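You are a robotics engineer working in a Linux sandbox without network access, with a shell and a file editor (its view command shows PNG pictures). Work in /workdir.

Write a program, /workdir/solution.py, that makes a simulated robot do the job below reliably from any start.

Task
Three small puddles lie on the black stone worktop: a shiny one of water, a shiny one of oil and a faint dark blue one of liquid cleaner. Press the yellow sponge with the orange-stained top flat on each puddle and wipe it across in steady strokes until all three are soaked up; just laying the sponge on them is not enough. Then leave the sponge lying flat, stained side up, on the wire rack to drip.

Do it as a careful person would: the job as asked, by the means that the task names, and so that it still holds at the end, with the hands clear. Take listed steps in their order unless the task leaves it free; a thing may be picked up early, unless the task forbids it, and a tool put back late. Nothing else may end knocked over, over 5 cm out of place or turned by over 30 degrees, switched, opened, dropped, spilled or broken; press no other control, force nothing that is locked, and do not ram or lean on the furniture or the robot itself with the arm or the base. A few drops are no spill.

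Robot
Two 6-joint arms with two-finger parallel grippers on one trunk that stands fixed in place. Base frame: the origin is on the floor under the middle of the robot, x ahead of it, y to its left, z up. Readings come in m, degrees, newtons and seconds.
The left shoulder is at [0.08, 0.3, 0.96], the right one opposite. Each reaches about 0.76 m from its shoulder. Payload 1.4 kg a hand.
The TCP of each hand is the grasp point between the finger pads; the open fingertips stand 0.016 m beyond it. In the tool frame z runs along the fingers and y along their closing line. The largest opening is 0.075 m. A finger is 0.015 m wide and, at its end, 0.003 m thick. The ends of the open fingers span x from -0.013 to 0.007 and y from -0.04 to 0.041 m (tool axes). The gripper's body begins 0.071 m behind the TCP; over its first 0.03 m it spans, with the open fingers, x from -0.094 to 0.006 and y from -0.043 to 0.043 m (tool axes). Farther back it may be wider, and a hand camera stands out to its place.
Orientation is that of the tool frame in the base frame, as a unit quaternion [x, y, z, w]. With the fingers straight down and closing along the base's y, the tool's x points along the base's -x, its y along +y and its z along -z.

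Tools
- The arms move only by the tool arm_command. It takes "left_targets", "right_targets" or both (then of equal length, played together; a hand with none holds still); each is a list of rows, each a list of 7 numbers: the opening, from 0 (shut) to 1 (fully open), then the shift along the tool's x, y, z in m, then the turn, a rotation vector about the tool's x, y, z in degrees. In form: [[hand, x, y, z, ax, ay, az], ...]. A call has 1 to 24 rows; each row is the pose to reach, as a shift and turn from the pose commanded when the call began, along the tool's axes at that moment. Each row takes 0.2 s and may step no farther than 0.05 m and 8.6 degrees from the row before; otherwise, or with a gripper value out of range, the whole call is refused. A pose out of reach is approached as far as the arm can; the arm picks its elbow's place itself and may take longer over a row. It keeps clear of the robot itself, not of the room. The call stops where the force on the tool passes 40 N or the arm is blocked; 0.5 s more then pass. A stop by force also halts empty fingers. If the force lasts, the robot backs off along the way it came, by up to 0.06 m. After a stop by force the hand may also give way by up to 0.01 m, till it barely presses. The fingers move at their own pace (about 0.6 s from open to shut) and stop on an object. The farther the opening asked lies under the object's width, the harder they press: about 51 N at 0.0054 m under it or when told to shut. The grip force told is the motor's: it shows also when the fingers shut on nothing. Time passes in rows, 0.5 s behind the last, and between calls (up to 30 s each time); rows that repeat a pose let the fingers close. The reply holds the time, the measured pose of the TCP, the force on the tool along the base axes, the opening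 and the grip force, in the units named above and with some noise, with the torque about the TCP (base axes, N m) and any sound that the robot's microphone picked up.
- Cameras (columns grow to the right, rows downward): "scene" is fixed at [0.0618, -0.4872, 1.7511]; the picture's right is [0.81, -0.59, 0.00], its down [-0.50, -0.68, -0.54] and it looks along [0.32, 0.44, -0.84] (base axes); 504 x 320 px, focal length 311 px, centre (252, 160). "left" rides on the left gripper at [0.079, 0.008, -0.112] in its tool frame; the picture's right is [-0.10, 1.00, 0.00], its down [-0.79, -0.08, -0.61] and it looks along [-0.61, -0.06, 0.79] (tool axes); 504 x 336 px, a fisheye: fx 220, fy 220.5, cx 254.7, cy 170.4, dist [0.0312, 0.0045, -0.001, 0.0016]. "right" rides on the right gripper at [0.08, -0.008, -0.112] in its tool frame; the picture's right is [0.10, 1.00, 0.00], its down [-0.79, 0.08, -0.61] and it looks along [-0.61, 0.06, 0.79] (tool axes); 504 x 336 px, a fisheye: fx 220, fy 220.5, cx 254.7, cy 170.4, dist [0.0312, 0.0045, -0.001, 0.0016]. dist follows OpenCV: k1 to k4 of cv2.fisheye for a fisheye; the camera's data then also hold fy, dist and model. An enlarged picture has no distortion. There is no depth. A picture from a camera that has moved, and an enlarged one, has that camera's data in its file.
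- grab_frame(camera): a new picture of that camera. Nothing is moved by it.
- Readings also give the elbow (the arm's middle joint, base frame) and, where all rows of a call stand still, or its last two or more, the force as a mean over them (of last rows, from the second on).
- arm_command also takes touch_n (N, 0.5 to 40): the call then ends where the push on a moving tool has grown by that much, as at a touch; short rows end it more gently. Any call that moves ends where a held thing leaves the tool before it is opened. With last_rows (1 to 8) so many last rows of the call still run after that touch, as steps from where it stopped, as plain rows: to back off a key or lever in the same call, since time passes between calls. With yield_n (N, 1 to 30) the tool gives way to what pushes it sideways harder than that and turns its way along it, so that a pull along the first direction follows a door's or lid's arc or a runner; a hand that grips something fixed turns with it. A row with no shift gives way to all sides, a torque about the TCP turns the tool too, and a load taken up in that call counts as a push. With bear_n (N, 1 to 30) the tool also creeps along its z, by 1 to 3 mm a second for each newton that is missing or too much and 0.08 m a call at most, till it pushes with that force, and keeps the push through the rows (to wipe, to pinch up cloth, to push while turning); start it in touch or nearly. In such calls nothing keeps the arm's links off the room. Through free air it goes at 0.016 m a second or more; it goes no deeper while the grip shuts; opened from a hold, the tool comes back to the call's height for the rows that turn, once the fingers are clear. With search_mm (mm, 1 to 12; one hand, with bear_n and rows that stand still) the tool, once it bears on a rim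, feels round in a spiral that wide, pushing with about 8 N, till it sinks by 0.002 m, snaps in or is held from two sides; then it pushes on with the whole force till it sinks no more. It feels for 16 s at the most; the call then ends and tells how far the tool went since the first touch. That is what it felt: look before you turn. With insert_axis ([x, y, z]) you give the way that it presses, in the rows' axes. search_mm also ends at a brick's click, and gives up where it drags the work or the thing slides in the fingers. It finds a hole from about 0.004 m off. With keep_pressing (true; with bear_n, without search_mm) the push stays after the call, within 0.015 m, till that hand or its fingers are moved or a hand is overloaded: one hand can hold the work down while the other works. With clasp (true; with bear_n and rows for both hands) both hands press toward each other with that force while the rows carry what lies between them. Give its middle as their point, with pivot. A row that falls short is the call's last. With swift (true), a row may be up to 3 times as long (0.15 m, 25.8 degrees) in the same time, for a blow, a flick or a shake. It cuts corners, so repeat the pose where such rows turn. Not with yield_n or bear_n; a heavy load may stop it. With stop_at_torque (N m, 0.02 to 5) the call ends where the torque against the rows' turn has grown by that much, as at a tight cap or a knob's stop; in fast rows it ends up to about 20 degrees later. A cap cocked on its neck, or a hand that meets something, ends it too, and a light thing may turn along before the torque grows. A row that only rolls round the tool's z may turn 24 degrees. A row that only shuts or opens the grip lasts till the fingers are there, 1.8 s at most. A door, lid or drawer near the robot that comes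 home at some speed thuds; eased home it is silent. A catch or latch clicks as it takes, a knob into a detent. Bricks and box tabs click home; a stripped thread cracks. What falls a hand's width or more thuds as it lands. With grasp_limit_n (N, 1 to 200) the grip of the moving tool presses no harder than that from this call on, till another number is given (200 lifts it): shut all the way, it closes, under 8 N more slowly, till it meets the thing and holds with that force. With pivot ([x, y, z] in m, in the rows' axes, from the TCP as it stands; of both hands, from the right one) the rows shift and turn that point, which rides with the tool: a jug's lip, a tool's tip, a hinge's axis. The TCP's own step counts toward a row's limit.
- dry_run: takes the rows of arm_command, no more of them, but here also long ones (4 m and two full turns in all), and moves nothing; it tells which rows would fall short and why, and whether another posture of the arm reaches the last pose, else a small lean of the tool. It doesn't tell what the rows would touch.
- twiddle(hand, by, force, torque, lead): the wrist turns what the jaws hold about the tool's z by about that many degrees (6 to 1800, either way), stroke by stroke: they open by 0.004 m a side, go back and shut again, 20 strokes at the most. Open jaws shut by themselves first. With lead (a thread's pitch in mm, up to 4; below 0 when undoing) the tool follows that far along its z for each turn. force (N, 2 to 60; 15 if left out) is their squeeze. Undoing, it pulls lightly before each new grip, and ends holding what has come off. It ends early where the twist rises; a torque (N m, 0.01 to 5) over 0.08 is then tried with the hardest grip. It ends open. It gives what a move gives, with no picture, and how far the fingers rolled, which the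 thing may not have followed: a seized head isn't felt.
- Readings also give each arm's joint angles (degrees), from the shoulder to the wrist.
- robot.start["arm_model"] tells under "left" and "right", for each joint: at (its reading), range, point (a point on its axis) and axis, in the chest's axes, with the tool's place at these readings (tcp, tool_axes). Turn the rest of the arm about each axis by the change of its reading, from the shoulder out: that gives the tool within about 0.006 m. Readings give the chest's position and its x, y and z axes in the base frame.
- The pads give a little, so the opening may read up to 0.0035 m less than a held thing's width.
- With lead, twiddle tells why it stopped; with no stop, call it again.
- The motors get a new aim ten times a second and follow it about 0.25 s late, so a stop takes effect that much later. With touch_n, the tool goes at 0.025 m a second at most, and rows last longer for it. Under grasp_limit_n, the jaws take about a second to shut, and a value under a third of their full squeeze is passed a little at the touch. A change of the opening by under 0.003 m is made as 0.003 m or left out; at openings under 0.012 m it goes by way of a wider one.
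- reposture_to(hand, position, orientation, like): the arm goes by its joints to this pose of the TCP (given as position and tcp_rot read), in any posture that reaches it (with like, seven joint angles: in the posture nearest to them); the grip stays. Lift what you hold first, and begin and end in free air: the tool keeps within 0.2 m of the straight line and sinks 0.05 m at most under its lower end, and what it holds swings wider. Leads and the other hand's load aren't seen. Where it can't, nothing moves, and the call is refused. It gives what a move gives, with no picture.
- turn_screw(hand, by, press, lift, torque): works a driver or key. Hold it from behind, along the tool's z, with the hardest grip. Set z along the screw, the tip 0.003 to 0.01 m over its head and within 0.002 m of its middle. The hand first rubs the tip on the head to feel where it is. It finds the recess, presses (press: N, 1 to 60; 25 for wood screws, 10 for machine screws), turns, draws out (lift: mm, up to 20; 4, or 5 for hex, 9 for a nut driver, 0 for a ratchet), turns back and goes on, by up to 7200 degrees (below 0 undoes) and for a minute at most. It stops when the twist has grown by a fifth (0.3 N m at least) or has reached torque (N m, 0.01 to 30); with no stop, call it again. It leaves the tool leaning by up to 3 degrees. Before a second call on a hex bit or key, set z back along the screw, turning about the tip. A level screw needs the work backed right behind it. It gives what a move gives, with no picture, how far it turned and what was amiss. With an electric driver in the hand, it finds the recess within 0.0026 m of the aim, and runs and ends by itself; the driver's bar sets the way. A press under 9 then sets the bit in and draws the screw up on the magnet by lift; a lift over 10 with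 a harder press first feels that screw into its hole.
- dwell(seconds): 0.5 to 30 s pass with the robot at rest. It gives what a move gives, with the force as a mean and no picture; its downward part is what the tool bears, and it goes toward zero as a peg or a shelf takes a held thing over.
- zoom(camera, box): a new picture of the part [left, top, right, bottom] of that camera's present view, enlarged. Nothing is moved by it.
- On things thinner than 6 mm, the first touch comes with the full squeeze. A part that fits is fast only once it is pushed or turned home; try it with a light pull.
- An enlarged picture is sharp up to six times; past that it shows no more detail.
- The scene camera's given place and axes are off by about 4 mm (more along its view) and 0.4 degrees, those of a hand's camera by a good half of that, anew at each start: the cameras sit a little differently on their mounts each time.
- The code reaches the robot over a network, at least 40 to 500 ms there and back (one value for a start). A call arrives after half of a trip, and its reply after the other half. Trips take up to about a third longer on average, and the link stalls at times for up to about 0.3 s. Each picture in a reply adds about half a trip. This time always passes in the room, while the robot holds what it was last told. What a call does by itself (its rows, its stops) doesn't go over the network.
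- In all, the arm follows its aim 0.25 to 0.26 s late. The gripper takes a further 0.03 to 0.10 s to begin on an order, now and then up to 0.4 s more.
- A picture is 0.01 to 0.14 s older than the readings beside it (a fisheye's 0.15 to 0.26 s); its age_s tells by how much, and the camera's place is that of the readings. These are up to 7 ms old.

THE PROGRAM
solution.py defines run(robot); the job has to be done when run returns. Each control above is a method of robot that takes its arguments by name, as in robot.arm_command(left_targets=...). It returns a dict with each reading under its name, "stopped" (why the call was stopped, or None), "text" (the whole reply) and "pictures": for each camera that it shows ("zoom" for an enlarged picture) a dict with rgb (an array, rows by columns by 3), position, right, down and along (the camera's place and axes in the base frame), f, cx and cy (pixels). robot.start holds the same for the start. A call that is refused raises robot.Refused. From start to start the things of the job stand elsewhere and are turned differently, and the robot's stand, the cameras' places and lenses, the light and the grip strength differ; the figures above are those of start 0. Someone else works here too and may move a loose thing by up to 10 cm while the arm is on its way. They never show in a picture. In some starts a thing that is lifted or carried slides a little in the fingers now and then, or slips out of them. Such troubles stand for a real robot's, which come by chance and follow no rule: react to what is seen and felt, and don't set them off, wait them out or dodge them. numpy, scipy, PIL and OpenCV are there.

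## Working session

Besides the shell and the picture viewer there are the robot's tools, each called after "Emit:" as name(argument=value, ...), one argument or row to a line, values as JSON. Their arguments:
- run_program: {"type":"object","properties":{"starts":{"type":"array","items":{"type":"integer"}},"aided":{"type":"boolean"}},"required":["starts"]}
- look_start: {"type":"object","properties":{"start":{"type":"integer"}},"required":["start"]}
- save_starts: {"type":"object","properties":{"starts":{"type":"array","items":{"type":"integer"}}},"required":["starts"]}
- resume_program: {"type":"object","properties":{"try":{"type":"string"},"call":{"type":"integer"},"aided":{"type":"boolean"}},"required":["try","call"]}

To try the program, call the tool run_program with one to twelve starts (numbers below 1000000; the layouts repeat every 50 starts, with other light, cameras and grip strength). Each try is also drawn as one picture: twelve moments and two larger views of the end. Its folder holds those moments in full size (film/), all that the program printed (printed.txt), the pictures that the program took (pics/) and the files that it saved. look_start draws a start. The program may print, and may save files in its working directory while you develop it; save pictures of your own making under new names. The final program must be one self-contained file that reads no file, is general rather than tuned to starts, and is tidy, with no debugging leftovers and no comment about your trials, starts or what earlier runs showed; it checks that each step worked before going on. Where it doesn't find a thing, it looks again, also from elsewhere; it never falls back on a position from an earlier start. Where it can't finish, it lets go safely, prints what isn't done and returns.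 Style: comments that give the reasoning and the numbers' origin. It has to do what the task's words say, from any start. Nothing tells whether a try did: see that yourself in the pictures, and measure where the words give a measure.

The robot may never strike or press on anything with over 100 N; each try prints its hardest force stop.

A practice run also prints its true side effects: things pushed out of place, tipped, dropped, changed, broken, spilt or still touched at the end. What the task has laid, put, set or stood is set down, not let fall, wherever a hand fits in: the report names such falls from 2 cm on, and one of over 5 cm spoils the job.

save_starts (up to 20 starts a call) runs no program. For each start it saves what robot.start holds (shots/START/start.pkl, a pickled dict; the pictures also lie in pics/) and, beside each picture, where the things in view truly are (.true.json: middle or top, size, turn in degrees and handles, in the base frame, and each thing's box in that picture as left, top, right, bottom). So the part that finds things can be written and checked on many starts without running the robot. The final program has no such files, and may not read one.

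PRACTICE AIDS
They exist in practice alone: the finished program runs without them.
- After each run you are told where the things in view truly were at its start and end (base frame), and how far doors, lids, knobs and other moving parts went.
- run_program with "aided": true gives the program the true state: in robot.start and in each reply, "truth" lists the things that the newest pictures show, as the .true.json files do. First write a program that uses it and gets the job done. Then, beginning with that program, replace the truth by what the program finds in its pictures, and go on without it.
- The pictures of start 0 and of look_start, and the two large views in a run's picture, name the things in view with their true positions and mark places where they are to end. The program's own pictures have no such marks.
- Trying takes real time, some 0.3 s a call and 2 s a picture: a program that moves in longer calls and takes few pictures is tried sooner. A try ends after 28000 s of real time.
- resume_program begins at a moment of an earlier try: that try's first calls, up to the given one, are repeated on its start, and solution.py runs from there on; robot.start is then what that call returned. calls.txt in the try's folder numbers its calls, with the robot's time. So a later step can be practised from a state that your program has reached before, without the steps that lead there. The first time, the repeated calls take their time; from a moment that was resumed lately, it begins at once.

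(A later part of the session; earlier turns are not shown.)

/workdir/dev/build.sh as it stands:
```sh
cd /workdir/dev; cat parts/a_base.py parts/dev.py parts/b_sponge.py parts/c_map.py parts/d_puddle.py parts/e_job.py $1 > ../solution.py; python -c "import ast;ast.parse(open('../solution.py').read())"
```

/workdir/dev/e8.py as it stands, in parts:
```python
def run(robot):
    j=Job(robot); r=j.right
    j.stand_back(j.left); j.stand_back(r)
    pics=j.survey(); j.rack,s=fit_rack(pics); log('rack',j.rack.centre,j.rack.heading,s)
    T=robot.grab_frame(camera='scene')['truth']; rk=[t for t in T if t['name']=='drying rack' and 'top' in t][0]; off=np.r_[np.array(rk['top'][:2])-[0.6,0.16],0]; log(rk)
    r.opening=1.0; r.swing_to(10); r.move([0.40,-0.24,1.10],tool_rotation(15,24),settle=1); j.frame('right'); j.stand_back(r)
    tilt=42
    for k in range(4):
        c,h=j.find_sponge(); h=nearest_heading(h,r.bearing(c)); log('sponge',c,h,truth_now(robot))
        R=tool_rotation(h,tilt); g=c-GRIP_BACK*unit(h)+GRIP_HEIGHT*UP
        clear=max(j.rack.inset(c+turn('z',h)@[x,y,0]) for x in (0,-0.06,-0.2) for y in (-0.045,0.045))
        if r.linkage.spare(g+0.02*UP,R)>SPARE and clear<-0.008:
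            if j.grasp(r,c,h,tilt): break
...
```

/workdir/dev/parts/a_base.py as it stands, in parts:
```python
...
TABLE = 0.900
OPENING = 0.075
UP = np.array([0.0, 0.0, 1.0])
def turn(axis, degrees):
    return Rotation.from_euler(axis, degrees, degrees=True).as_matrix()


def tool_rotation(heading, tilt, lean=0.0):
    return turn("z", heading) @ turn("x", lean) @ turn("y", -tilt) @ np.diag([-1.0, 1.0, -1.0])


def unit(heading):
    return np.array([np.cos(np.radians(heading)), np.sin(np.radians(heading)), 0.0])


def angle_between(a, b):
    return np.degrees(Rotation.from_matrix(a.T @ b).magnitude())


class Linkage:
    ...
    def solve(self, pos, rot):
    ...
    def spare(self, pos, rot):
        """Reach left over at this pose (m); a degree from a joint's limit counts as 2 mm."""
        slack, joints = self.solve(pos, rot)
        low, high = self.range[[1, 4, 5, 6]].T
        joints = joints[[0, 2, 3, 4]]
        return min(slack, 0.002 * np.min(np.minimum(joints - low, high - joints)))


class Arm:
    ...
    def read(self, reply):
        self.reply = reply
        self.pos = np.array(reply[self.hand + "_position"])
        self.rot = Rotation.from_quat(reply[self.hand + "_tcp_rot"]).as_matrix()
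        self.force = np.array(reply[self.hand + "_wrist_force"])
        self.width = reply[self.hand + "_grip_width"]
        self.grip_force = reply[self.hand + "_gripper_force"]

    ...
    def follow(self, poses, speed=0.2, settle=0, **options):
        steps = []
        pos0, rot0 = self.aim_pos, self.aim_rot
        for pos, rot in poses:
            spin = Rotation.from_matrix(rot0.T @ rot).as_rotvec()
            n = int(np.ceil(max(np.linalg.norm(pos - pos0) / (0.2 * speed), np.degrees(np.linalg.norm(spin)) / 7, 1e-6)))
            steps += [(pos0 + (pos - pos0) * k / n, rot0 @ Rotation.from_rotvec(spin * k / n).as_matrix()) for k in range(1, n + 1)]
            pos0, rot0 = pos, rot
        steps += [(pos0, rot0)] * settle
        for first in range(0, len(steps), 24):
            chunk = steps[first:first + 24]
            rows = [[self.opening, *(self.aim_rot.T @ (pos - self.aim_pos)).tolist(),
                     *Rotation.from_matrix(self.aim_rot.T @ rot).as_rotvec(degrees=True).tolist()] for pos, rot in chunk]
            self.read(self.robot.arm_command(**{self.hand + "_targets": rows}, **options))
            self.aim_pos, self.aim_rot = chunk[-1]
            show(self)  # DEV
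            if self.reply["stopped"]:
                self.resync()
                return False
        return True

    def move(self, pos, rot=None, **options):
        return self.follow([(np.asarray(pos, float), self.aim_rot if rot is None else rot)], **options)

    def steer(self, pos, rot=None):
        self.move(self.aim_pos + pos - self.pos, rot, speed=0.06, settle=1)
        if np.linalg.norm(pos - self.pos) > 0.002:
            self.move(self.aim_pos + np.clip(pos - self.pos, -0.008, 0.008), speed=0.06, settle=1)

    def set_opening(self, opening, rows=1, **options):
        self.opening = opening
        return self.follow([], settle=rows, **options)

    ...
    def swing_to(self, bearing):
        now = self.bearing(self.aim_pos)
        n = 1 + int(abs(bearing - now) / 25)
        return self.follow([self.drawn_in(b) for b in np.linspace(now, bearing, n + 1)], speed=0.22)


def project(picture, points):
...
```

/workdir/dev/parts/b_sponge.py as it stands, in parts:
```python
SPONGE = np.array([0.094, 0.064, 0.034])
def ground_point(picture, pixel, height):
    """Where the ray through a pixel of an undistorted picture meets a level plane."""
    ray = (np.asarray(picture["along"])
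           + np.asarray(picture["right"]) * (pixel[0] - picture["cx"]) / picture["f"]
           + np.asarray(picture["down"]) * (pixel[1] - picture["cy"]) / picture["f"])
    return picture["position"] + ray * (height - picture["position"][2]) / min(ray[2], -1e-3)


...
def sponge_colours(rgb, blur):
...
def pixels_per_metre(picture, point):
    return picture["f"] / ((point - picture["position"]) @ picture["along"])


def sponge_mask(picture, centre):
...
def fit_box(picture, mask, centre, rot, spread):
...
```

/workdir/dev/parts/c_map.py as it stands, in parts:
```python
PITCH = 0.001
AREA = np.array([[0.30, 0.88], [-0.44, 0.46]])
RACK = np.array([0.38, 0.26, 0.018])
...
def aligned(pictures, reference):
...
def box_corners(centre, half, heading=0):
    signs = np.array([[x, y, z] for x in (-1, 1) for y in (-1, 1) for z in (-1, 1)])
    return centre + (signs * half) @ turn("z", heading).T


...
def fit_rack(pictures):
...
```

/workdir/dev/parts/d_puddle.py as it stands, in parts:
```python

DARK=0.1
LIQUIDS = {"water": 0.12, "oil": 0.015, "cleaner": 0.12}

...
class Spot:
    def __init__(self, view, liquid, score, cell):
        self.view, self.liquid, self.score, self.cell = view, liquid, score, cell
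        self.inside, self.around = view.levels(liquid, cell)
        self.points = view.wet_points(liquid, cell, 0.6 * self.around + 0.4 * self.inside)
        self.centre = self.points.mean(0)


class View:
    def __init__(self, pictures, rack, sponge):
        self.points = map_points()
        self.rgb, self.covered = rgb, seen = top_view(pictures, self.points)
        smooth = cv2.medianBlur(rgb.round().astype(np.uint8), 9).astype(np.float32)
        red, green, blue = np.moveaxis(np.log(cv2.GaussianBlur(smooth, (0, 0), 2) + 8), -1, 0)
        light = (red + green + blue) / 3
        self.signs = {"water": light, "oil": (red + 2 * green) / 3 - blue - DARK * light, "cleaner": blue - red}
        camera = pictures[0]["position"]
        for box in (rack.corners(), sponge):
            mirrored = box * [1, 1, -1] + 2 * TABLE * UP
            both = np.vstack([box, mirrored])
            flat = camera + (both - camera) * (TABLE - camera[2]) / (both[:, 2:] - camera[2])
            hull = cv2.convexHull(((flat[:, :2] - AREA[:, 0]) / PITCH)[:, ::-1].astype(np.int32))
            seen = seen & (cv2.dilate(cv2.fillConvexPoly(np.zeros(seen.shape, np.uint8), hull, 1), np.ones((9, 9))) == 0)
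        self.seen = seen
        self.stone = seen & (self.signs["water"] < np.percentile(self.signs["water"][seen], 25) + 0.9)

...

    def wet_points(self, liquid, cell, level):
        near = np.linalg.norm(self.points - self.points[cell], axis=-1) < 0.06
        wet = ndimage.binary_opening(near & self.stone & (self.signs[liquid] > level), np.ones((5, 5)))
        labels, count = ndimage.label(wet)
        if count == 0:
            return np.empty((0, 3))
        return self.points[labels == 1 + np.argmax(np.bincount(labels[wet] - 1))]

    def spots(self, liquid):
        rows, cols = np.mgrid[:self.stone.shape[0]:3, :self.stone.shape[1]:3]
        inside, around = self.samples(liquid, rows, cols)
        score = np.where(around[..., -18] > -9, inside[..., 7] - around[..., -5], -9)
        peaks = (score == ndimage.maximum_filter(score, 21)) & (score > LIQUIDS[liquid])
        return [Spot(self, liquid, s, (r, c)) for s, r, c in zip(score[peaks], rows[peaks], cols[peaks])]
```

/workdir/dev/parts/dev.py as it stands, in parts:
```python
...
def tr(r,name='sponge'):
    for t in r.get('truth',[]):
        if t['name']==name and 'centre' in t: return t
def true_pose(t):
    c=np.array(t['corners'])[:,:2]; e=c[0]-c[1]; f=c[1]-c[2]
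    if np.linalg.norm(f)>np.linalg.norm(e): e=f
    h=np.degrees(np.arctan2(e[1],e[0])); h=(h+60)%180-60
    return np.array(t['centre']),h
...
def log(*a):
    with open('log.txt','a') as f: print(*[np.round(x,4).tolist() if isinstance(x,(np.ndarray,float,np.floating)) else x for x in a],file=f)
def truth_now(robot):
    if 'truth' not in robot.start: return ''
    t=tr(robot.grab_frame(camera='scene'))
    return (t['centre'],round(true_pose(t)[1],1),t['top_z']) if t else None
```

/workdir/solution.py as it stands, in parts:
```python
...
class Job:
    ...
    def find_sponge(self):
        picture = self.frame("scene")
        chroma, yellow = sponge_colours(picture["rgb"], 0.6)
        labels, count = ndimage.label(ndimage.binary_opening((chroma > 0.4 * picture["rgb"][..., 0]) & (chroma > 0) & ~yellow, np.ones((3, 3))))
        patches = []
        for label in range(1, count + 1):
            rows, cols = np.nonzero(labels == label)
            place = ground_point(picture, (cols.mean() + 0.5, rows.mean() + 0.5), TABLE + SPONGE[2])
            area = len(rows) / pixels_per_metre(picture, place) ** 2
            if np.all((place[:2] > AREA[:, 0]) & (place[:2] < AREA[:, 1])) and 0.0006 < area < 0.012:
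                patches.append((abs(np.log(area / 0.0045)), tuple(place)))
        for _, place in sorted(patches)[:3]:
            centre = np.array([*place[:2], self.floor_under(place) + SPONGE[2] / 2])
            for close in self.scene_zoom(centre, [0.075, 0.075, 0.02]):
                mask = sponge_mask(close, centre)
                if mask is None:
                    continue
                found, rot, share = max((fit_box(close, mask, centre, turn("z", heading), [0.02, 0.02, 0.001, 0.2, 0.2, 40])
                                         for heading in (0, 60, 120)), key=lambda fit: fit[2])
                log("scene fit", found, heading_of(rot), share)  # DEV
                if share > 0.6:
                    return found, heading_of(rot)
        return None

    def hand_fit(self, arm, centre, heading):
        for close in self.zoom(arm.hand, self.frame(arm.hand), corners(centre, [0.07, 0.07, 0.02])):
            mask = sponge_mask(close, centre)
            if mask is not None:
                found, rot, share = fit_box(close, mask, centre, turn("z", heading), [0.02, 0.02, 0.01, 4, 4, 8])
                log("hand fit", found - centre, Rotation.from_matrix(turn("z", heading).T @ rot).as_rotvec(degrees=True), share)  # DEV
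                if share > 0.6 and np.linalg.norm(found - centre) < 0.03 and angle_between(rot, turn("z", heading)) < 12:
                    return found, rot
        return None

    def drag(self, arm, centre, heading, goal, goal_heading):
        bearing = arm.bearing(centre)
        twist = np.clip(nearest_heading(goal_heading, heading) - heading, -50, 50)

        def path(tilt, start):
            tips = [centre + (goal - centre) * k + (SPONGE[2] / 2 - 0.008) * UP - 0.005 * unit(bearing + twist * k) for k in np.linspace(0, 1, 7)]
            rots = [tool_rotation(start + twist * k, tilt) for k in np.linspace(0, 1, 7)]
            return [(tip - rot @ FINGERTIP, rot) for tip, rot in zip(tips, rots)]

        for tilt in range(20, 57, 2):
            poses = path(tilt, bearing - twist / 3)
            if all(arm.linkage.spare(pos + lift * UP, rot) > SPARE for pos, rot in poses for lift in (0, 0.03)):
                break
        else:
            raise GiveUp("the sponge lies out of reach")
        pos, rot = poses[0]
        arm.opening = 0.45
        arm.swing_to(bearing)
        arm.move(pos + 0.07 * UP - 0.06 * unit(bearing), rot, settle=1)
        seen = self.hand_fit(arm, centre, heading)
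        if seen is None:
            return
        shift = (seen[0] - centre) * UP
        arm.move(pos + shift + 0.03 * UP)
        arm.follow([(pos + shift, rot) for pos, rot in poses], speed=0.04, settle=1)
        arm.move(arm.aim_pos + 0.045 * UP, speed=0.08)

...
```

```bash
cd /workdir/dev; python - <<'E'
s=open('parts/a_base.py').read()
s=s.replace('''        for pos, rot in poses:
            spin''','''        for pos, rot in poses:
            pos = pos - unit(self.bearing(pos)) * max(0, 0.002 - self.linkage.solve(pos, rot)[0])
            spin''')
open('parts/a_base.py','w').write(s)
s=open('parts/d_puddle.py').read()
s=s.replace('DARK=0.1\n','').replace('DARK *','0.1 *').replace('"oil": 0.015','"oil": 0.025')
s=s.replace('''        self.centre = self.points.mean(0)
''','''
    def remains(self, later):
        contrast = self.inside - self.around
        usable = self.view.stone & later.stone & self.view.near(self.cell, 0.08)
        change = later.signs[self.liquid] - self.view.signs[self.liquid]
        drift = np.median(change[usable & ~self.view.near(self.cell, 0.06)])
        change = (change - drift) / contrast
        wet = np.where(self.wet, change > -0.3, change > 0.5) & (later.signs[self.liquid] - drift > self.around + 0.5 * contrast)
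        return later.points[ndimage.binary_opening(wet & usable, np.ones((9, 9)))]
''')
s=s.replace('''        self.points = view.wet_points(liquid, cell, 0.6 * self.around + 0.4 * self.inside)
''','''        self.centre = view.points[cell]
        wet = view.signs[liquid] > 0.6 * self.around + 0.4 * self.inside
        labels, _ = ndimage.label(ndimage.binary_opening(wet & view.stone & view.near(cell, 0.06), np.ones((5, 5))))
        self.wet = np.isin(labels, labels[view.near(cell, 0.025)]) & (labels > 0)
        self.points = view.points[self.wet]
''')
a=s.index("    def wet_points"); b=s.index("    def spots")
s=s[:a]+'''    def near(self, cell, radius):
        return np.linalg.norm(self.points - self.points[cell], axis=-1) < radius

'''+s[b:]
s=s.replace("return [Spot(self, liquid, s, (r, c)) for s, r, c in zip(score[peaks], rows[peaks], cols[peaks])]","spots = [Spot(self, liquid, s, (r, c)) for s, r, c in zip(score[peaks], rows[peaks], cols[peaks])]\n        return [spot for spot in spots if len(spot.points) * PITCH**2 > 0.001]")
s=s.replace("        self.centre = view.points[cell]\n","")
s+='''

def agreed(spots):
    middle = lambda spot: spot.points.mean(0)
    pairs = [(a, b) for a in spots for b in spots if a.view is not b.view and np.linalg.norm(middle(a) - middle(b)) < 0.025]
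    return max(pairs, key=lambda pair: min(spot.score for spot in pair), default=None)
'''
open('parts/d_puddle.py','w').write(s)
E
cat > parts/e_job.py <<'E'


FINGERTIP = np.array([-0.003, 0.0, 0.016])
GRIP = np.array([-0.005, 0.0, 0.009])
GRIP_WIDTH = 0.034
ENTRY = np.array([0.075, 0.0, 0.0])
TILTS = range(34, 47, 2)
CARRY = 0.018
MARGIN = 0.018
VIEWPOINTS = [("right", 10, 24), ("right", 31, 28), ("left", -10, 24), ("left", -31, 28)]


class GiveUp(Exception):
    pass


class Slipped(Exception):
    pass


def heading_of(rot):
    return np.degrees(np.arctan2(-rot[0, 1], rot[1, 1]))


def folded(heading, to, period=180):
    return (heading - to + period / 2) % period - period / 2 + to


def grip_pose(centre, heading, tilt):
    return centre + turn("z", heading) @ GRIP, tool_rotation(heading, tilt)


class Job:
    def __init__(self, robot):
        self.robot = robot
        self.left, self.right = Arm(robot, "left"), Arm(robot, "right")
        self.scene = robot.start["pictures"]["scene"]
        self.rack = None
        self.holder = None

    # ---- looking

    def frame(self, camera):
        return self.robot.grab_frame(camera=camera)["pictures"][camera]

    def zoom(self, camera, whole, pixels):
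        size = whole["rgb"].shape[1::-1]
        low, high = (np.clip(bound(pixels, 0), 0, size).astype(int) for bound in (np.min, np.max))
        if min(high - low) < 12:
            return []
        return [self.robot.zoom(camera=camera, box=[*low.tolist(), *high.tolist()])["pictures"]["zoom"]]

    def scene_zoom(self, centre, half):
        return self.zoom("scene", self.scene, project(self.scene, box_corners(centre, half)))

    def stand_back(self, arm):
        if arm.aim_pos[2] < TABLE + 0.08:
            arm.move([*arm.aim_pos[:2], TABLE + 0.09], speed=0.12)
        if abs(arm.bearing(arm.aim_pos) - 70 * arm.outward) > 1:
            arm.swing_to(70 * arm.outward)

    def clear_view(self):
        self.stand_back(self.left)
        self.stand_back(self.right)

    def survey(self):
        self.clear_view()
        half = np.ptp(AREA, axis=1) / [4, 6]
        pictures = [picture for i in (1, 3) for j in (1, 3, 5)
                    for picture in self.scene_zoom([*AREA[:, 0] + half * [i, j], TABLE], [*half, 0])]
        self.rack, score = fit_rack(pictures)
        log("rack", self.rack.centre, self.rack.heading, score, truth_now(self.robot, "drying rack"))  # DEV
        return pictures

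    def floor_under(self, point):
        return TABLE + (RACK[2] if self.rack.inset(point) > 0 else 0)

    def find_sponge(self):
        self.clear_view()
        picture = self.frame("scene")
        chroma, yellow = sponge_colours(picture["rgb"], 0.6)
        labels, count = ndimage.label(ndimage.binary_opening((chroma > 0.35 * picture["rgb"][..., 0]) & (chroma > 0) & ~yellow, np.ones((3, 3))))
        patches = []
        for label in range(1, count + 1):
            rows, cols = np.nonzero(labels == label)
            place = ground_point(picture, (cols.mean() + 0.5, rows.mean() + 0.5), TABLE + SPONGE[2])
            area = len(rows) / pixels_per_metre(picture, place) ** 2
            if np.all((place[:2] > AREA[:, 0]) & (place[:2] < AREA[:, 1])) and 0.0006 < area < 0.012:
                patches.append((abs(np.log(area / 0.0045)), tuple(place)))
        for _, place in sorted(patches)[:3]:
            centre = np.array([*place[:2], self.floor_under(place) + SPONGE[2] / 2])
            for close in self.scene_zoom(centre, [0.075, 0.075, 0.02]):
                mask = sponge_mask(close, centre)
                if mask is None:
                    continue
                found, rot, share = max((fit_box(close, mask, centre, turn("z", heading), [0.02, 0.02, 0.001, 0.2, 0.2, 40])
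                                         for heading in (0, 60, 120)), key=lambda fit: fit[2])
                log("scene fit", found, heading_of(rot), share, truth_now(self.robot))  # DEV
                if share > 0.6:
                    return found, heading_of(rot)
        raise GiveUp("the sponge can't be found")

    def hand_fit(self, arm, centre, heading):
        whole = self.frame(arm.hand)
        for close in self.zoom(arm.hand, whole, project(whole, box_corners(centre, [0.07, 0.07, 0.02]))):
            mask = sponge_mask(close, centre)
            if mask is not None:
                found, rot, share = fit_box(close, mask, centre, turn("z", heading), [0.02, 0.02, 0.01, 4, 4, 8])
                log("hand fit", found - centre, Rotation.from_matrix(turn("z", heading).T @ rot).as_rotvec(degrees=True), share)  # DEV
                if share > 0.6 and np.linalg.norm(found - centre) < 0.03 and angle_between(rot, turn("z", heading)) < 12:
                    return found, rot
        return None

    def views(self):
        pictures = self.survey()
        centre, heading = self.find_sponge()
        sponge = box_corners(centre, SPONGE / 2, heading)
        overview = View(pictures, self.rack, sponge)
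        yield overview
        for hand, bearing, tilt in VIEWPOINTS:
            arm, other = (self.left, self.right) if hand == "left" else (self.right, self.left)
            self.stand_back(other)
            arm.opening = 1.0
            arm.swing_to(bearing)
            arm.move(arm.linkage.base * [1, 1, 0] + (0.345 + abs(bearing) * 0.002) * unit(bearing) + 1.10 * UP,
                     tool_rotation(-15 * arm.outward, tilt), settle=2)
            whole = self.frame(hand)
            pictures = [picture for left in (70, 235) for picture in self.zoom(hand, whole, [(left, 0), (left + 200, 165)])]
            yield View(aligned(pictures, overview), self.rack, sponge)

    def find_puddles(self):
        self.first_views = []
        spots = {liquid: [] for liquid in LIQUIDS}
        for view in self.views():
            self.first_views.append(view)
            for liquid in LIQUIDS:
                spots[liquid] += view.spots(liquid)
            puddles = {liquid: agreed(spots[liquid]) for liquid in LIQUIDS}
            if all(puddles.values()):
                break
        for liquid, pair in puddles.items():  # DEV
            log("puddle", liquid, [(self.first_views.index(s.view), round(float(s.score), 3), np.round(s.points.mean(0)[:2], 3).tolist(), np.round(np.ptp(s.points, axis=0)[:2], 3).tolist()) for s in pair or []])  # DEV
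        return {liquid: pair for liquid, pair in puddles.items() if pair}

    def still_wet(self, puddles):
        later = dict(zip(self.first_views, self.views()))
        remains = {liquid: np.vstack([spot.remains(later[spot.view]) for spot in pair]) for liquid, pair in puddles.items()}
        log("remains", {liquid: [len(spot.remains(later[spot.view])) for spot in pair] for liquid, pair in puddles.items()})  # DEV
        return {liquid: points for liquid, points in remains.items() if len(points) * PITCH**2 > 0.0002}

    # ---- taking the sponge

    def reaches(self, arm, centre, heading, tilt):
        pos, rot = grip_pose(centre, heading, tilt)
        return arm.linkage.spare(pos + CARRY * UP, rot) > 0.010

    def can_grasp(self, arm, centre, heading, tilt):
        lane = centre + np.array([[x, y, 0] for x in (0, -0.04, -0.08) for y in (-0.042, 0.042)] + [[-0.15, 0, 0], [-0.22, 0, 0]]) @ turn("z", heading).T
        free = self.rack.inset(centre) > 0 or np.all(self.rack.inset(lane) < [-0.008] * 6 + [-0.02] * 2)
        return free and self.reaches(arm, centre, heading, tilt)

    def handy_place(self, arm, centre, heading, tilt):
        options = [(np.hypot(dx, dy) + 0.0007 * abs(twist), dx, dy, twist) for dx in np.arange(-0.2, 0.01, 0.02)
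                   for dy in np.arange(-0.16, 0.17, 0.02) for twist in range(-60, 61, 15)]
        for _, dx, dy, twist in sorted(options):
            place = centre + [dx, dy, 0]
            if (self.rack.inset(box_corners(place, SPONGE / 2, heading + twist)).max() < -0.015
                    and all(self.can_grasp(arm, place + [0.015, y, 0], heading + twist + off, tilt) for y in (-0.005, 0.005) for off in (-6, 6))):
                return place, heading + twist
        raise GiveUp("the sponge lies out of reach")

    def drag(self, arm, centre, heading, goal, goal_heading):
        bearing, twist = arm.bearing(centre), goal_heading - heading

        def path(short, tilt):
            shares = np.linspace(0, 1, 7)
            tips = [centre + (goal - centre) * k + (SPONGE[2] / 2 - 0.014) * UP - short * unit(bearing + twist * k) for k in shares]
            rots = [tool_rotation(bearing + twist * (k - 0.25), tilt) for k in shares]
            return [(tip - rot @ FINGERTIP, rot) for tip, rot in zip(tips, rots)]

        paths = (path(short, tilt) for short in (0, 0.01, 0.02) for tilt in range(24, 55, 2))
        poses = next((poses for poses in paths if all(arm.linkage.spare(pos + 0.03 * UP, rot) > 0.008 for pos, rot in poses)), None)
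        if poses is None:
            raise GiveUp("the sponge lies out of reach")
        pos, rot = poses[0]
        log("drag", centre, heading, goal, goal_heading)  # DEV
        arm.opening = 0.4
        arm.swing_to(bearing)
        arm.move(pos + 0.07 * UP - 0.07 * unit(bearing), rot, settle=1)
        seen = self.hand_fit(arm, centre, heading)
        if seen is None:
            return
        shift = seen[0] - centre
        arm.move(pos + shift + 0.035 * UP)
        arm.move(pos + shift, speed=0.05, settle=1)
        arm.follow([(pos + shift, rot) for pos, rot in poses], speed=0.04)
        arm.move(arm.aim_pos + 0.07 * UP, speed=0.1)

    def grasp(self, arm, centre, heading, tilt):
        level = turn("z", heading)
        tool = tool_rotation(0, tilt)
        arm.opening = 1.0
        arm.swing_to(arm.bearing(centre + level @ (GRIP - ENTRY)))
        found = centre
        for height in (0.06, 0.02):
            arm.move(found + level @ (GRIP - ENTRY) + height * UP, level @ tool, settle=1)
            seen = self.hand_fit(arm, found, heading)
            if seen is None:
                return False
            found, rot = seen
            yaw, _, roll = Rotation.from_matrix(rot).as_euler("ZYX", degrees=True)
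            level = turn("z", yaw) @ turn("x", roll)
        arm.steer(found + level @ (GRIP - ENTRY), level @ tool)
        arm.steer(found + level @ (GRIP - ENTRY / 2))
        arm.steer(found + level @ GRIP)
        log("entered", level.T @ (arm.pos - found) - GRIP, truth_now(self.robot))  # DEV
        self.grip_rot = turn("z", -heading) @ arm.aim_rot
        self.grip_shift = arm.pos - grip_pose(centre, heading, tilt)[0]
        self.taken_at = centre, heading
        arm.set_opening(GRIP_WIDTH / OPENING, 3)
        log("gripped", arm.width, arm.grip_force, self.grip_shift, truth_now(self.robot))  # DEV
        self.holder = arm
        self.frame(arm.hand)  # DEV
        if arm.grip_force < 3:
            self.release()
            return False
        return True

    def take(self, arm, tilts):
        for _ in range(8):
            centre, heading = self.find_sponge()
            heading = folded(heading, arm.bearing(centre))
            tilt = next((tilt for tilt in tilts if self.can_grasp(arm, centre, heading, tilt)), None)
            log("take", arm.hand, tilts, tilt)  # DEV
            if tilt is None:
                self.drag(arm, centre, heading, *self.handy_place(arm, centre, heading, tilts[-1]))
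            elif self.grasp(arm, centre, heading, tilt):
                return tilt
        raise GiveUp("the sponge can't be picked up")

    # ---- with the sponge in hand

    def held_pose(self, centre, heading, lift=0.0):
        return centre + turn("z", heading) @ GRIP + self.grip_shift + lift * UP, turn("z", heading) @ self.grip_rot

    def carry(self, poses, **options):
        arm = self.holder
        done = arm.follow(poses, **options)
        if not done or arm.grip_force < 3:
            raise Slipped

    def release(self):
        arm, self.holder = self.holder, None
        arm.set_opening(1.0, 3)
        back = -unit(heading_of(arm.aim_rot))
        arm.follow([(arm.aim_pos + 0.03 * back + 0.02 * UP, arm.aim_rot), (arm.aim_pos + 0.06 * back + 0.07 * UP, arm.aim_rot)], speed=0.08)

    def lift(self, height):
        arm = self.holder
        self.carry([(arm.aim_pos + height * UP, arm.aim_rot)], speed=0.08)

    def set_down(self, centre, heading):
        self.carry([self.held_pose(centre, heading, CARRY)], speed=0.12, settle=1)
        self.holder.steer(self.held_pose(centre, heading, -0.002)[0])
        log("set down", centre, heading, truth_now(self.robot))  # DEV
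        self.release()

    def strokes(self, points):
        heading = np.clip(folded(self.rack.heading, 0, 90), -10, 10)
        level = turn("z", heading)
        local = points @ level
        start, end = local[:, 0].max() + MARGIN - SPONGE[0] / 2, local[:, 0].min() - 0.04
        ends = lambda y: np.array([[start, y, TABLE + SPONGE[2] / 2], [end, y, TABLE + SPONGE[2] / 2]]) @ level.T
        right, left = local[:, 1].min() - MARGIN + SPONGE[1] / 2, local[:, 1].max() + MARGIN - SPONGE[1] / 2
        lanes = [y for y in np.arange(min(left, right), max(left, right) + 0.002, 0.002)
                 if max(self.rack.inset(box_corners(p, SPONGE / 2, heading)).max() for p in ends(y)) < -0.004]
        if not lanes:
            return []
        return [(*ends(y), heading) for y in np.linspace(lanes[0], lanes[-1], 1 + int(np.ceil((lanes[-1] - lanes[0]) / 0.024)))]

    def stroke(self, start, end, heading):
        arm = self.holder
        self.carry([self.held_pose(start, heading, CARRY)], speed=0.12)
        pos, rot = self.held_pose(start, heading, -0.005)
        self.carry([(pos, rot)], speed=0.06)
        press = dict(bear_n=3, insert_axis=(rot.T @ -UP).tolist())
        eased = rot @ turn("y", -6)
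        self.carry([], settle=4, **press)
        self.carry([(pos - 0.025 * unit(heading), eased), (pos + end - start, eased)], speed=0.04, **press)
        if not hasattr(self, "peeked"):  # DEV
            self.peeked = self.scene_zoom(arm.pos, [0.06, 0.06, 0.03]), self.frame("right"), log(truth_now(self.robot))  # DEV
        self.carry([(arm.aim_pos + 0.03 * UP, rot)], speed=0.08, settle=1)
        arm.aim_pos = np.r_[arm.aim_pos[:2], arm.pos[2] + 0.005]
        self.lift(self.held_pose(end, heading, CARRY)[0][2] - arm.aim_pos[2])

    def wipe(self, strokes):
        tilts = [tilt for tilt in TILTS if all(self.reaches(self.right, start, heading, tilt) for start, _, heading in strokes)] or TILTS[-1:]
        for _ in range(5):
            self.take(self.right, tilts)
            try:
                self.lift(CARRY)
                while strokes:
                    self.stroke(*strokes[0])
                    strokes = strokes[1:]
                self.set_down(*self.taken_at)
                return
            except Slipped:
                log("SLIPPED", self.holder.reply["stopped"], truth_now(self.robot))  # DEV
                self.release()
        raise GiveUp("the sponge keeps slipping")

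    def rack_place(self, arm, tilt):
        options = [(self.rack.inset(box_corners(centre, SPONGE / 2, heading)).min(), centre, heading)
                   for x in np.arange(-0.12, 0.121, 0.01) for y in np.arange(-0.07, 0.071, 0.01)
                   for centre in [self.rack.centre + turn("z", self.rack.heading) @ [x, y, SPONGE[2] / 2]]
                   for heading in (0, -20 * arm.outward, -40 * arm.outward)]
        options.sort(key=lambda o: (-round(min(o[0], 0.035), 3), np.linalg.norm(o[1] - arm.linkage.base)))
        return next((option for option in options if self.reaches(arm, *option[1:], tilt)), (-1, None, None))

    def on_rack(self):
        self.survey()
        centre, heading = self.find_sponge()
        inset = self.rack.inset(box_corners(centre, SPONGE / 2, heading)).min()
        log("inset", inset)  # DEV
        return inset > 0.015

    def leave_on_rack(self):
        for _ in range(4):
            arm = max((self.right, self.left), key=lambda arm: min(self.rack_place(arm, TILTS[-1])[0], 0.03))
            best = min(self.rack_place(arm, TILTS[-1])[0], 0.03)
            tilt = self.take(arm, [tilt for tilt in TILTS if self.rack_place(arm, tilt)[0] >= best])
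            _, centre, heading = self.rack_place(arm, tilt)
            try:
                self.lift(centre[2] + CARRY - self.taken_at[0][2])
                self.set_down(centre, heading)
            except Slipped:
                log("SLIPPED", self.holder.reply["stopped"], truth_now(self.robot))  # DEV
                self.release()
            if self.on_rack():
                return
        raise GiveUp("the sponge isn't on the rack")


def run(robot):
    job = Job(robot)
    try:
        puddles = job.find_puddles()
        wet = {liquid: np.vstack([spot.points for spot in pair]) for liquid, pair in puddles.items()}
        for _ in range(3):
            if not wet:
                break
            job.wipe([stroke for points in sorted(wet.values(), key=lambda p: p[:, 0].mean()) for stroke in job.strokes(points)])
            wet = job.still_wet(puddles)
        job.leave_on_rack()
        print("wet", list(wet), "missing", set(LIQUIDS) - set(puddles))
    except GiveUp as reason:
        print("Not done:", reason)
E
python - <<'E'
s=open('/workdir/dev/parts/dev.py').read()
a=s.index("def truth_now")
s=s[:a]+'''def truth_now(robot,name='sponge'):
    if 'truth' not in robot.start: return ''
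    T=robot.grab_frame(camera='scene')
    if name!='sponge': return [(t['top'],t['yaw']) for t in T['truth'] if t['name']==name and 'top' in t]
    t=tr(T)
    return (t['centre'],round(float(true_pose(t)[1]),1),t['top_z']) if t else None
'''
open('/workdir/dev/parts/dev.py','w').write(s)
E
sh build.sh
```

```text
(no output)
```

Emit:
run_program(
  starts=[27,45,40],
  aided=true,
)

```text
start 27: the program ran to its end; ended at 253 s after 202 calls; force stops 0; side effects: sponge tipped; picture: runs/014_start27/film.png
truly, at the start (base frame, m): sponge middle [0.584, -0.033, 0.917]; drying rack top [0.6, 0.16, 0.918], turned 0.0 degrees; drying rack middle [0.6, 0.16, 0.909], turned 0.0 degrees
truly, at the end (base frame, m): sponge middle [0.415, -0.188, 0.948]; drying rack top [0.604, 0.171, 0.918], turned 3.0 degrees; top left island unit drawer middle [0.567, -0.04, 0.769], slid to 0.0 (shut 0.0, open 0.475); empty portion cup middle [0.71, -0.205, 0.917], turned -90.0 degrees; cup of orange wash middle [0.729, -0.332, 0.917], turned -90.0 degrees; second left island unit drawer middle [0.567, -0.04, 0.628], slid to 0.0 (shut 0.0, open 0.475); empty portion cup middle [0.795, -0.22, 0.917], turned -90.0 degrees
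truly, parts that move: top left island unit drawer slides from 0 (shut) to 475 (open) mm: 0 at the start, 0 to 0 on the way, 0 at the end; second left island unit drawer slides from 0 (shut) to 475 (open) mm: 0 at the start, 0 to 0 on the way, 0 at the end; third left island unit drawer slides from 0 (shut) to 475 (open) mm: 0 at the start, 0 to 0 on the way, 0 at the end
Not done: the sponge can't be picked up

start 45: the program ran to its end; ended at 338 s after 260 calls; force stops 0; side effects: none; picture: runs/014_start45/film.png
truly, at the start (base frame, m): sponge middle [0.636, 0.029, 0.917]; drying rack top [0.65, 0.21, 0.918], turned 0.0 degrees; drying rack middle [0.65, 0.21, 0.909], turned 0.0 degrees; top left island unit drawer middle [0.617, 0.01, 0.769], slid to 0.0 (shut 0.0, open 0.475); middle island unit drawer middle [0.617, -0.6, 0.768], slid to 0.0 (shut 0.0, open 0.475)
truly, at the end (base frame, m): sponge middle [0.556, 0.28, 0.935]; drying rack top [0.651, 0.215, 0.918], turned 0.0 degrees
truly, parts that move: top left island unit drawer slides from 0 (shut) to 475 (open) mm: 0 at the start, 0 to 0 on the way, 0 at the end; middle island unit drawer slides from 0 (shut) to 475 (open) mm: 0 at the start, 0 to 0 on the way, 0 at the end; second left island unit drawer slides from 0 (shut) to 475 (open) mm: 0 at the start, 0 to 0 on the way, 0 at the end; third left island unit drawer slides from 0 (shut) to 475 (open) mm: 0 at the start, 0 to 0 on the way, 0 at the end
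wet [] missing set()

start 40: the program ran to its end; ended at 510 s after 333 calls; force stops 0; side effects: drying rack tipped; drying rack on the floor; drying rack was pushed out of place; picture: runs/014_start40/film.png
truly, at the start (base frame, m): sponge middle [0.639, -0.033, 0.917]; drying rack top [0.65, 0.16, 0.918], turned 0.0 degrees; drying rack middle [0.65, 0.16, 0.909], turned 0.0 degrees; top left island unit drawer middle [0.617, -0.04, 0.769], slid to 0.0 (shut 0.0, open 0.475)
truly, at the end (base frame, m): sponge middle [0.547, 0.228, 0.917]
truly, parts that move: top left island unit drawer slides from 0 (shut) to 475 (open) mm: 0 at the start, 0 to 0 on the way, 0 at the end; second left island unit drawer slides from 0 (shut) to 475 (open) mm: 0 at the start, 0 to 0 on the way, 0 at the end; third left island unit drawer slides from 0 (shut) to 475 (open) mm: 0 at the start, 0 to 0 on the way, 0 at the end
Not done: the sponge lies out of reach
```

```bash
cd /workdir/dev; cat build.sh; cat parts/a_base.py; cat parts/dev.py
```

```text
cd /workdir/dev; cat parts/a_base.py parts/dev.py parts/b_sponge.py parts/c_map.py parts/d_puddle.py parts/e_job.py $1 > ../solution.py; python -c "import ast;ast.parse(open('../solution.py').read())"
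import numpy as np
import cv2
from scipy import ndimage
from scipy.optimize import least_squares, minimize
from scipy.spatial.transform import Rotation

TABLE = 0.900
OPENING = 0.075
UP = np.array([0.0, 0.0, 1.0])


def turn(axis, degrees):
    return Rotation.from_euler(axis, degrees, degrees=True).as_matrix()


def tool_rotation(heading, tilt, lean=0.0):
    return turn("z", heading) @ turn("x", lean) @ turn("y", -tilt) @ np.diag([-1.0, 1.0, -1.0])


def unit(heading):
    return np.array([np.cos(np.radians(heading)), np.sin(np.radians(heading)), 0.0])


def angle_between(a, b):
    return np.degrees(Rotation.from_matrix(a.T @ b).magnitude())


class Linkage:
    def __init__(self, start, hand):
        model = start["arm_model"][hand]
        point = np.array(model["point"]) + start["chest position"]
        axis = np.array(model["axis"])
        self.range = np.array(model["range"])
        self.base = point[0]
        self.shoulder_out = np.linalg.norm((point[1] - point[0])[:2])
        self.shoulder_z = point[1][2]
        upper, fore = point[3] - point[1], point[4] - point[3]
        self.upper, self.fore = np.linalg.norm(upper), np.linalg.norm(fore)
        self.elbow_zero = model["at"][3] - np.degrees(np.arccos(upper @ fore / self.upper / self.fore))
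        wrist = point[6] + axis[6] * ((point[5] - point[6]) @ axis[6])
        self.wrist_link = np.linalg.norm(wrist - point[4])
        self.wrist_in_tool = np.array(model["tool_axes"]) @ (wrist - model["tcp"] - start["chest position"])

    def solve(self, pos, rot):
        wrist = pos + rot @ self.wrist_in_tool
        out = (wrist - self.base) * [1, 1, 0]
        radius = np.linalg.norm(out)
        out /= radius
        side = np.cross(UP, out)
        z = rot[:, 2]
        yaw = np.arcsin(np.clip(z @ side, -1, 1))
        pitch = np.arctan2(z @ out, -z[2])
        r = radius - self.wrist_link * np.sin(pitch) - self.shoulder_out
        h = wrist[2] + self.wrist_link * np.cos(pitch) - self.shoulder_z
        span = np.hypot(r, h)
        bend = np.arccos(np.clip((span**2 - self.upper**2 - self.fore**2) / (2 * self.upper * self.fore), -1, 1))
        shoulder = np.arctan2(r, h) - np.arctan2(self.fore * np.sin(bend), self.upper + self.fore * np.cos(bend))
        level = side - z * (z @ side)
        roll = np.arctan2(np.cross(level, rot[:, 1]) @ z, level @ rot[:, 1])
        shoulder, elbow = np.degrees(shoulder), np.degrees(bend) + self.elbow_zero
        return self.upper + self.fore - span, np.array([shoulder, elbow, 180 - np.degrees(pitch) - shoulder - elbow, 90 - np.degrees(yaw), np.degrees(roll)])

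    def spare(self, pos, rot):
        """Reach left over at this pose (m); a degree from a joint's limit counts as 2 mm."""
        slack, joints = self.solve(pos, rot)
        low, high = self.range[[1, 4, 5, 6]].T
        joints = joints[[0, 2, 3, 4]]
        return min(slack, 0.002 * np.min(np.minimum(joints - low, high - joints)))


class Arm:
    def __init__(self, robot, hand):
        self.robot, self.hand = robot, hand
        self.linkage = Linkage(robot.start, hand)
        self.outward = 1 if hand == "left" else -1
        self.read(robot.start)
        self.opening = float(np.clip(self.width / OPENING, 0, 1))
        self.resync()

    def read(self, reply):
        self.reply = reply
        self.pos = np.array(reply[self.hand + "_position"])
        self.rot = Rotation.from_quat(reply[self.hand + "_tcp_rot"]).as_matrix()
        self.force = np.array(reply[self.hand + "_wrist_force"])
        self.width = reply[self.hand + "_grip_width"]
        self.grip_force = reply[self.hand + "_gripper_force"]

    def resync(self):
        self.aim_pos, self.aim_rot = self.pos.copy(), self.rot.copy()

    def follow(self, poses, speed=0.2, settle=0, **options):
        steps = []
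        pos0, rot0 = self.aim_pos, self.aim_rot
        for pos, rot in poses:
            pos = pos - unit(self.bearing(pos)) * max(0, 0.002 - self.linkage.solve(pos, rot)[0])
            spin = Rotation.from_matrix(rot0.T @ rot).as_rotvec()
            n = int(np.ceil(max(np.linalg.norm(pos - pos0) / (0.2 * speed), np.degrees(np.linalg.norm(spin)) / 7, 1e-6)))
            steps += [(pos0 + (pos - pos0) * k / n, rot0 @ Rotation.from_rotvec(spin * k / n).as_matrix()) for k in range(1, n + 1)]
            pos0, rot0 = pos, rot
        steps += [(pos0, rot0)] * settle
        for first in range(0, len(steps), 24):
            chunk = steps[first:first + 24]
            rows = [[self.opening, *(self.aim_rot.T @ (pos - self.aim_pos)).tolist(),
                     *Rotation.from_matrix(self.aim_rot.T @ rot).as_rotvec(degrees=True).tolist()] for pos, rot in chunk]
            self.read(self.robot.arm_command(**{self.hand + "_targets": rows}, **options))
            self.aim_pos, self.aim_rot = chunk[-1]
            show(self)  # DEV
            if self.reply["stopped"]:
                self.resync()
                return False
        return True

    def move(self, pos, rot=None, **options):
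        return self.follow([(np.asarray(pos, float), self.aim_rot if rot is None else rot)], **options)

    def steer(self, pos, rot=None):
        self.move(self.aim_pos + pos - self.pos, rot, speed=0.06, settle=1)
        if np.linalg.norm(pos - self.pos) > 0.002:
            self.move(self.aim_pos + np.clip(pos - self.pos, -0.008, 0.008), speed=0.06, settle=1)

    def set_opening(self, opening, rows=1, **options):
        self.opening = opening
        return self.follow([], settle=rows, **options)

    def bearing(self, pos):
        d = pos - self.linkage.base
        return np.degrees(np.arctan2(d[1], d[0]))

    def drawn_in(self, bearing):
        return (self.linkage.base * [1, 1, 0] + 0.28 * unit(bearing) + 1.04 * UP), tool_rotation(bearing, 12)

    def swing_to(self, bearing):
        now = self.bearing(self.aim_pos)
        n = 1 + int(abs(bearing - now) / 25)
        return self.follow([self.drawn_in(b) for b in np.linspace(now, bearing, n + 1)], speed=0.22)


def project(picture, points):
    d = np.asarray(points, float) - picture["position"]
    x, y, z = d @ picture["right"], d @ picture["down"], d @ picture["along"]
    if picture.get("model") == "fisheye":
        r = np.hypot(x, y) + 1e-12
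        theta = np.arctan2(r, z)
        scale = theta * (1 + sum(k * theta ** (2 * i + 2) for i, k in enumerate(picture["dist"]))) / r
    else:
        scale = 1 / np.maximum(z, 1e-3)
    return np.stack([picture["cx"] + picture["f"] * x * scale, picture["cy"] + picture.get("fy", picture["f"]) * y * scale], -1)
def show(s,tag=''):
    z=s.rot[:,2]; y=s.rot[:,1]; r=s.reply
    dv=Rotation.from_matrix(s.rot@s.aim_rot.T).as_rotvec(degrees=True)
    log(f"  {s.hand[0]} t={r['clock']:.1f} p={np.round(s.pos,3).tolist()} off={np.round(1000*(s.pos-s.aim_pos)).astype(int).tolist()} rot={np.round(dv).astype(int).tolist()} tilt={np.degrees(np.arccos(-z[2])):.0f} hd={np.degrees(np.arctan2(-y[0],y[1])):.0f} F={s.force.tolist()} w={s.width} gf={s.grip_force}"+(f" STOP {r['stopped']}" if r['stopped'] else ''))
def tr(r,name='sponge'):
    for t in r.get('truth',[]):
        if t['name']==name and 'centre' in t: return t
def true_pose(t):
    c=np.array(t['corners'])[:,:2]; e=c[0]-c[1]; f=c[1]-c[2]
    if np.linalg.norm(f)>np.linalg.norm(e): e=f
    h=np.degrees(np.arctan2(e[1],e[0])); h=(h+60)%180-60
    return np.array(t['centre']),h
def zoom_at(robot,c,half,hz=0.0):
    sc=robot.start['pictures']['scene']
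    uv=project(sc,[np.array(c)+[a*half,b*half,d*hz] for a in(-1,1) for b in(-1,1) for d in (-1,1)])
    box=[int(max(0,uv[:,0].min())),int(max(0,uv[:,1].min())),int(min(504,uv[:,0].max())),int(min(320,uv[:,1].max()))]
    if box[2]-box[0]<10 or box[3]-box[1]<10: return {}
    return robot.zoom(camera='scene',box=box)
def peek(robot,a,half=0.07,c=None):
    r=zoom_at(robot,a.pos if c is None else c,half,0.02); t=tr(r)
    if t: log('     truth',t['centre'],round(true_pose(t)[1],1),t['top_z'],[c[2] for c in t['corners']],'rel',np.round(np.array(t['centre'])-a.pos,4))
    return r

def log(*a):
    with open('log.txt','a') as f: print(*[np.round(x,4).tolist() if isinstance(x,(np.ndarray,float,np.floating)) else x for x in a],file=f)
def truth_now(robot,name='sponge'):
    if 'truth' not in robot.start: return ''
    T=robot.grab_frame(camera='scene')
    if name!='sponge': return [(t['top'],t['yaw']) for t in T['truth'] if t['name']==name and 'top' in t]
    t=tr(T)
    return (t['centre'],round(float(true_pose(t)[1]),1),t['top_z']) if t else None
```

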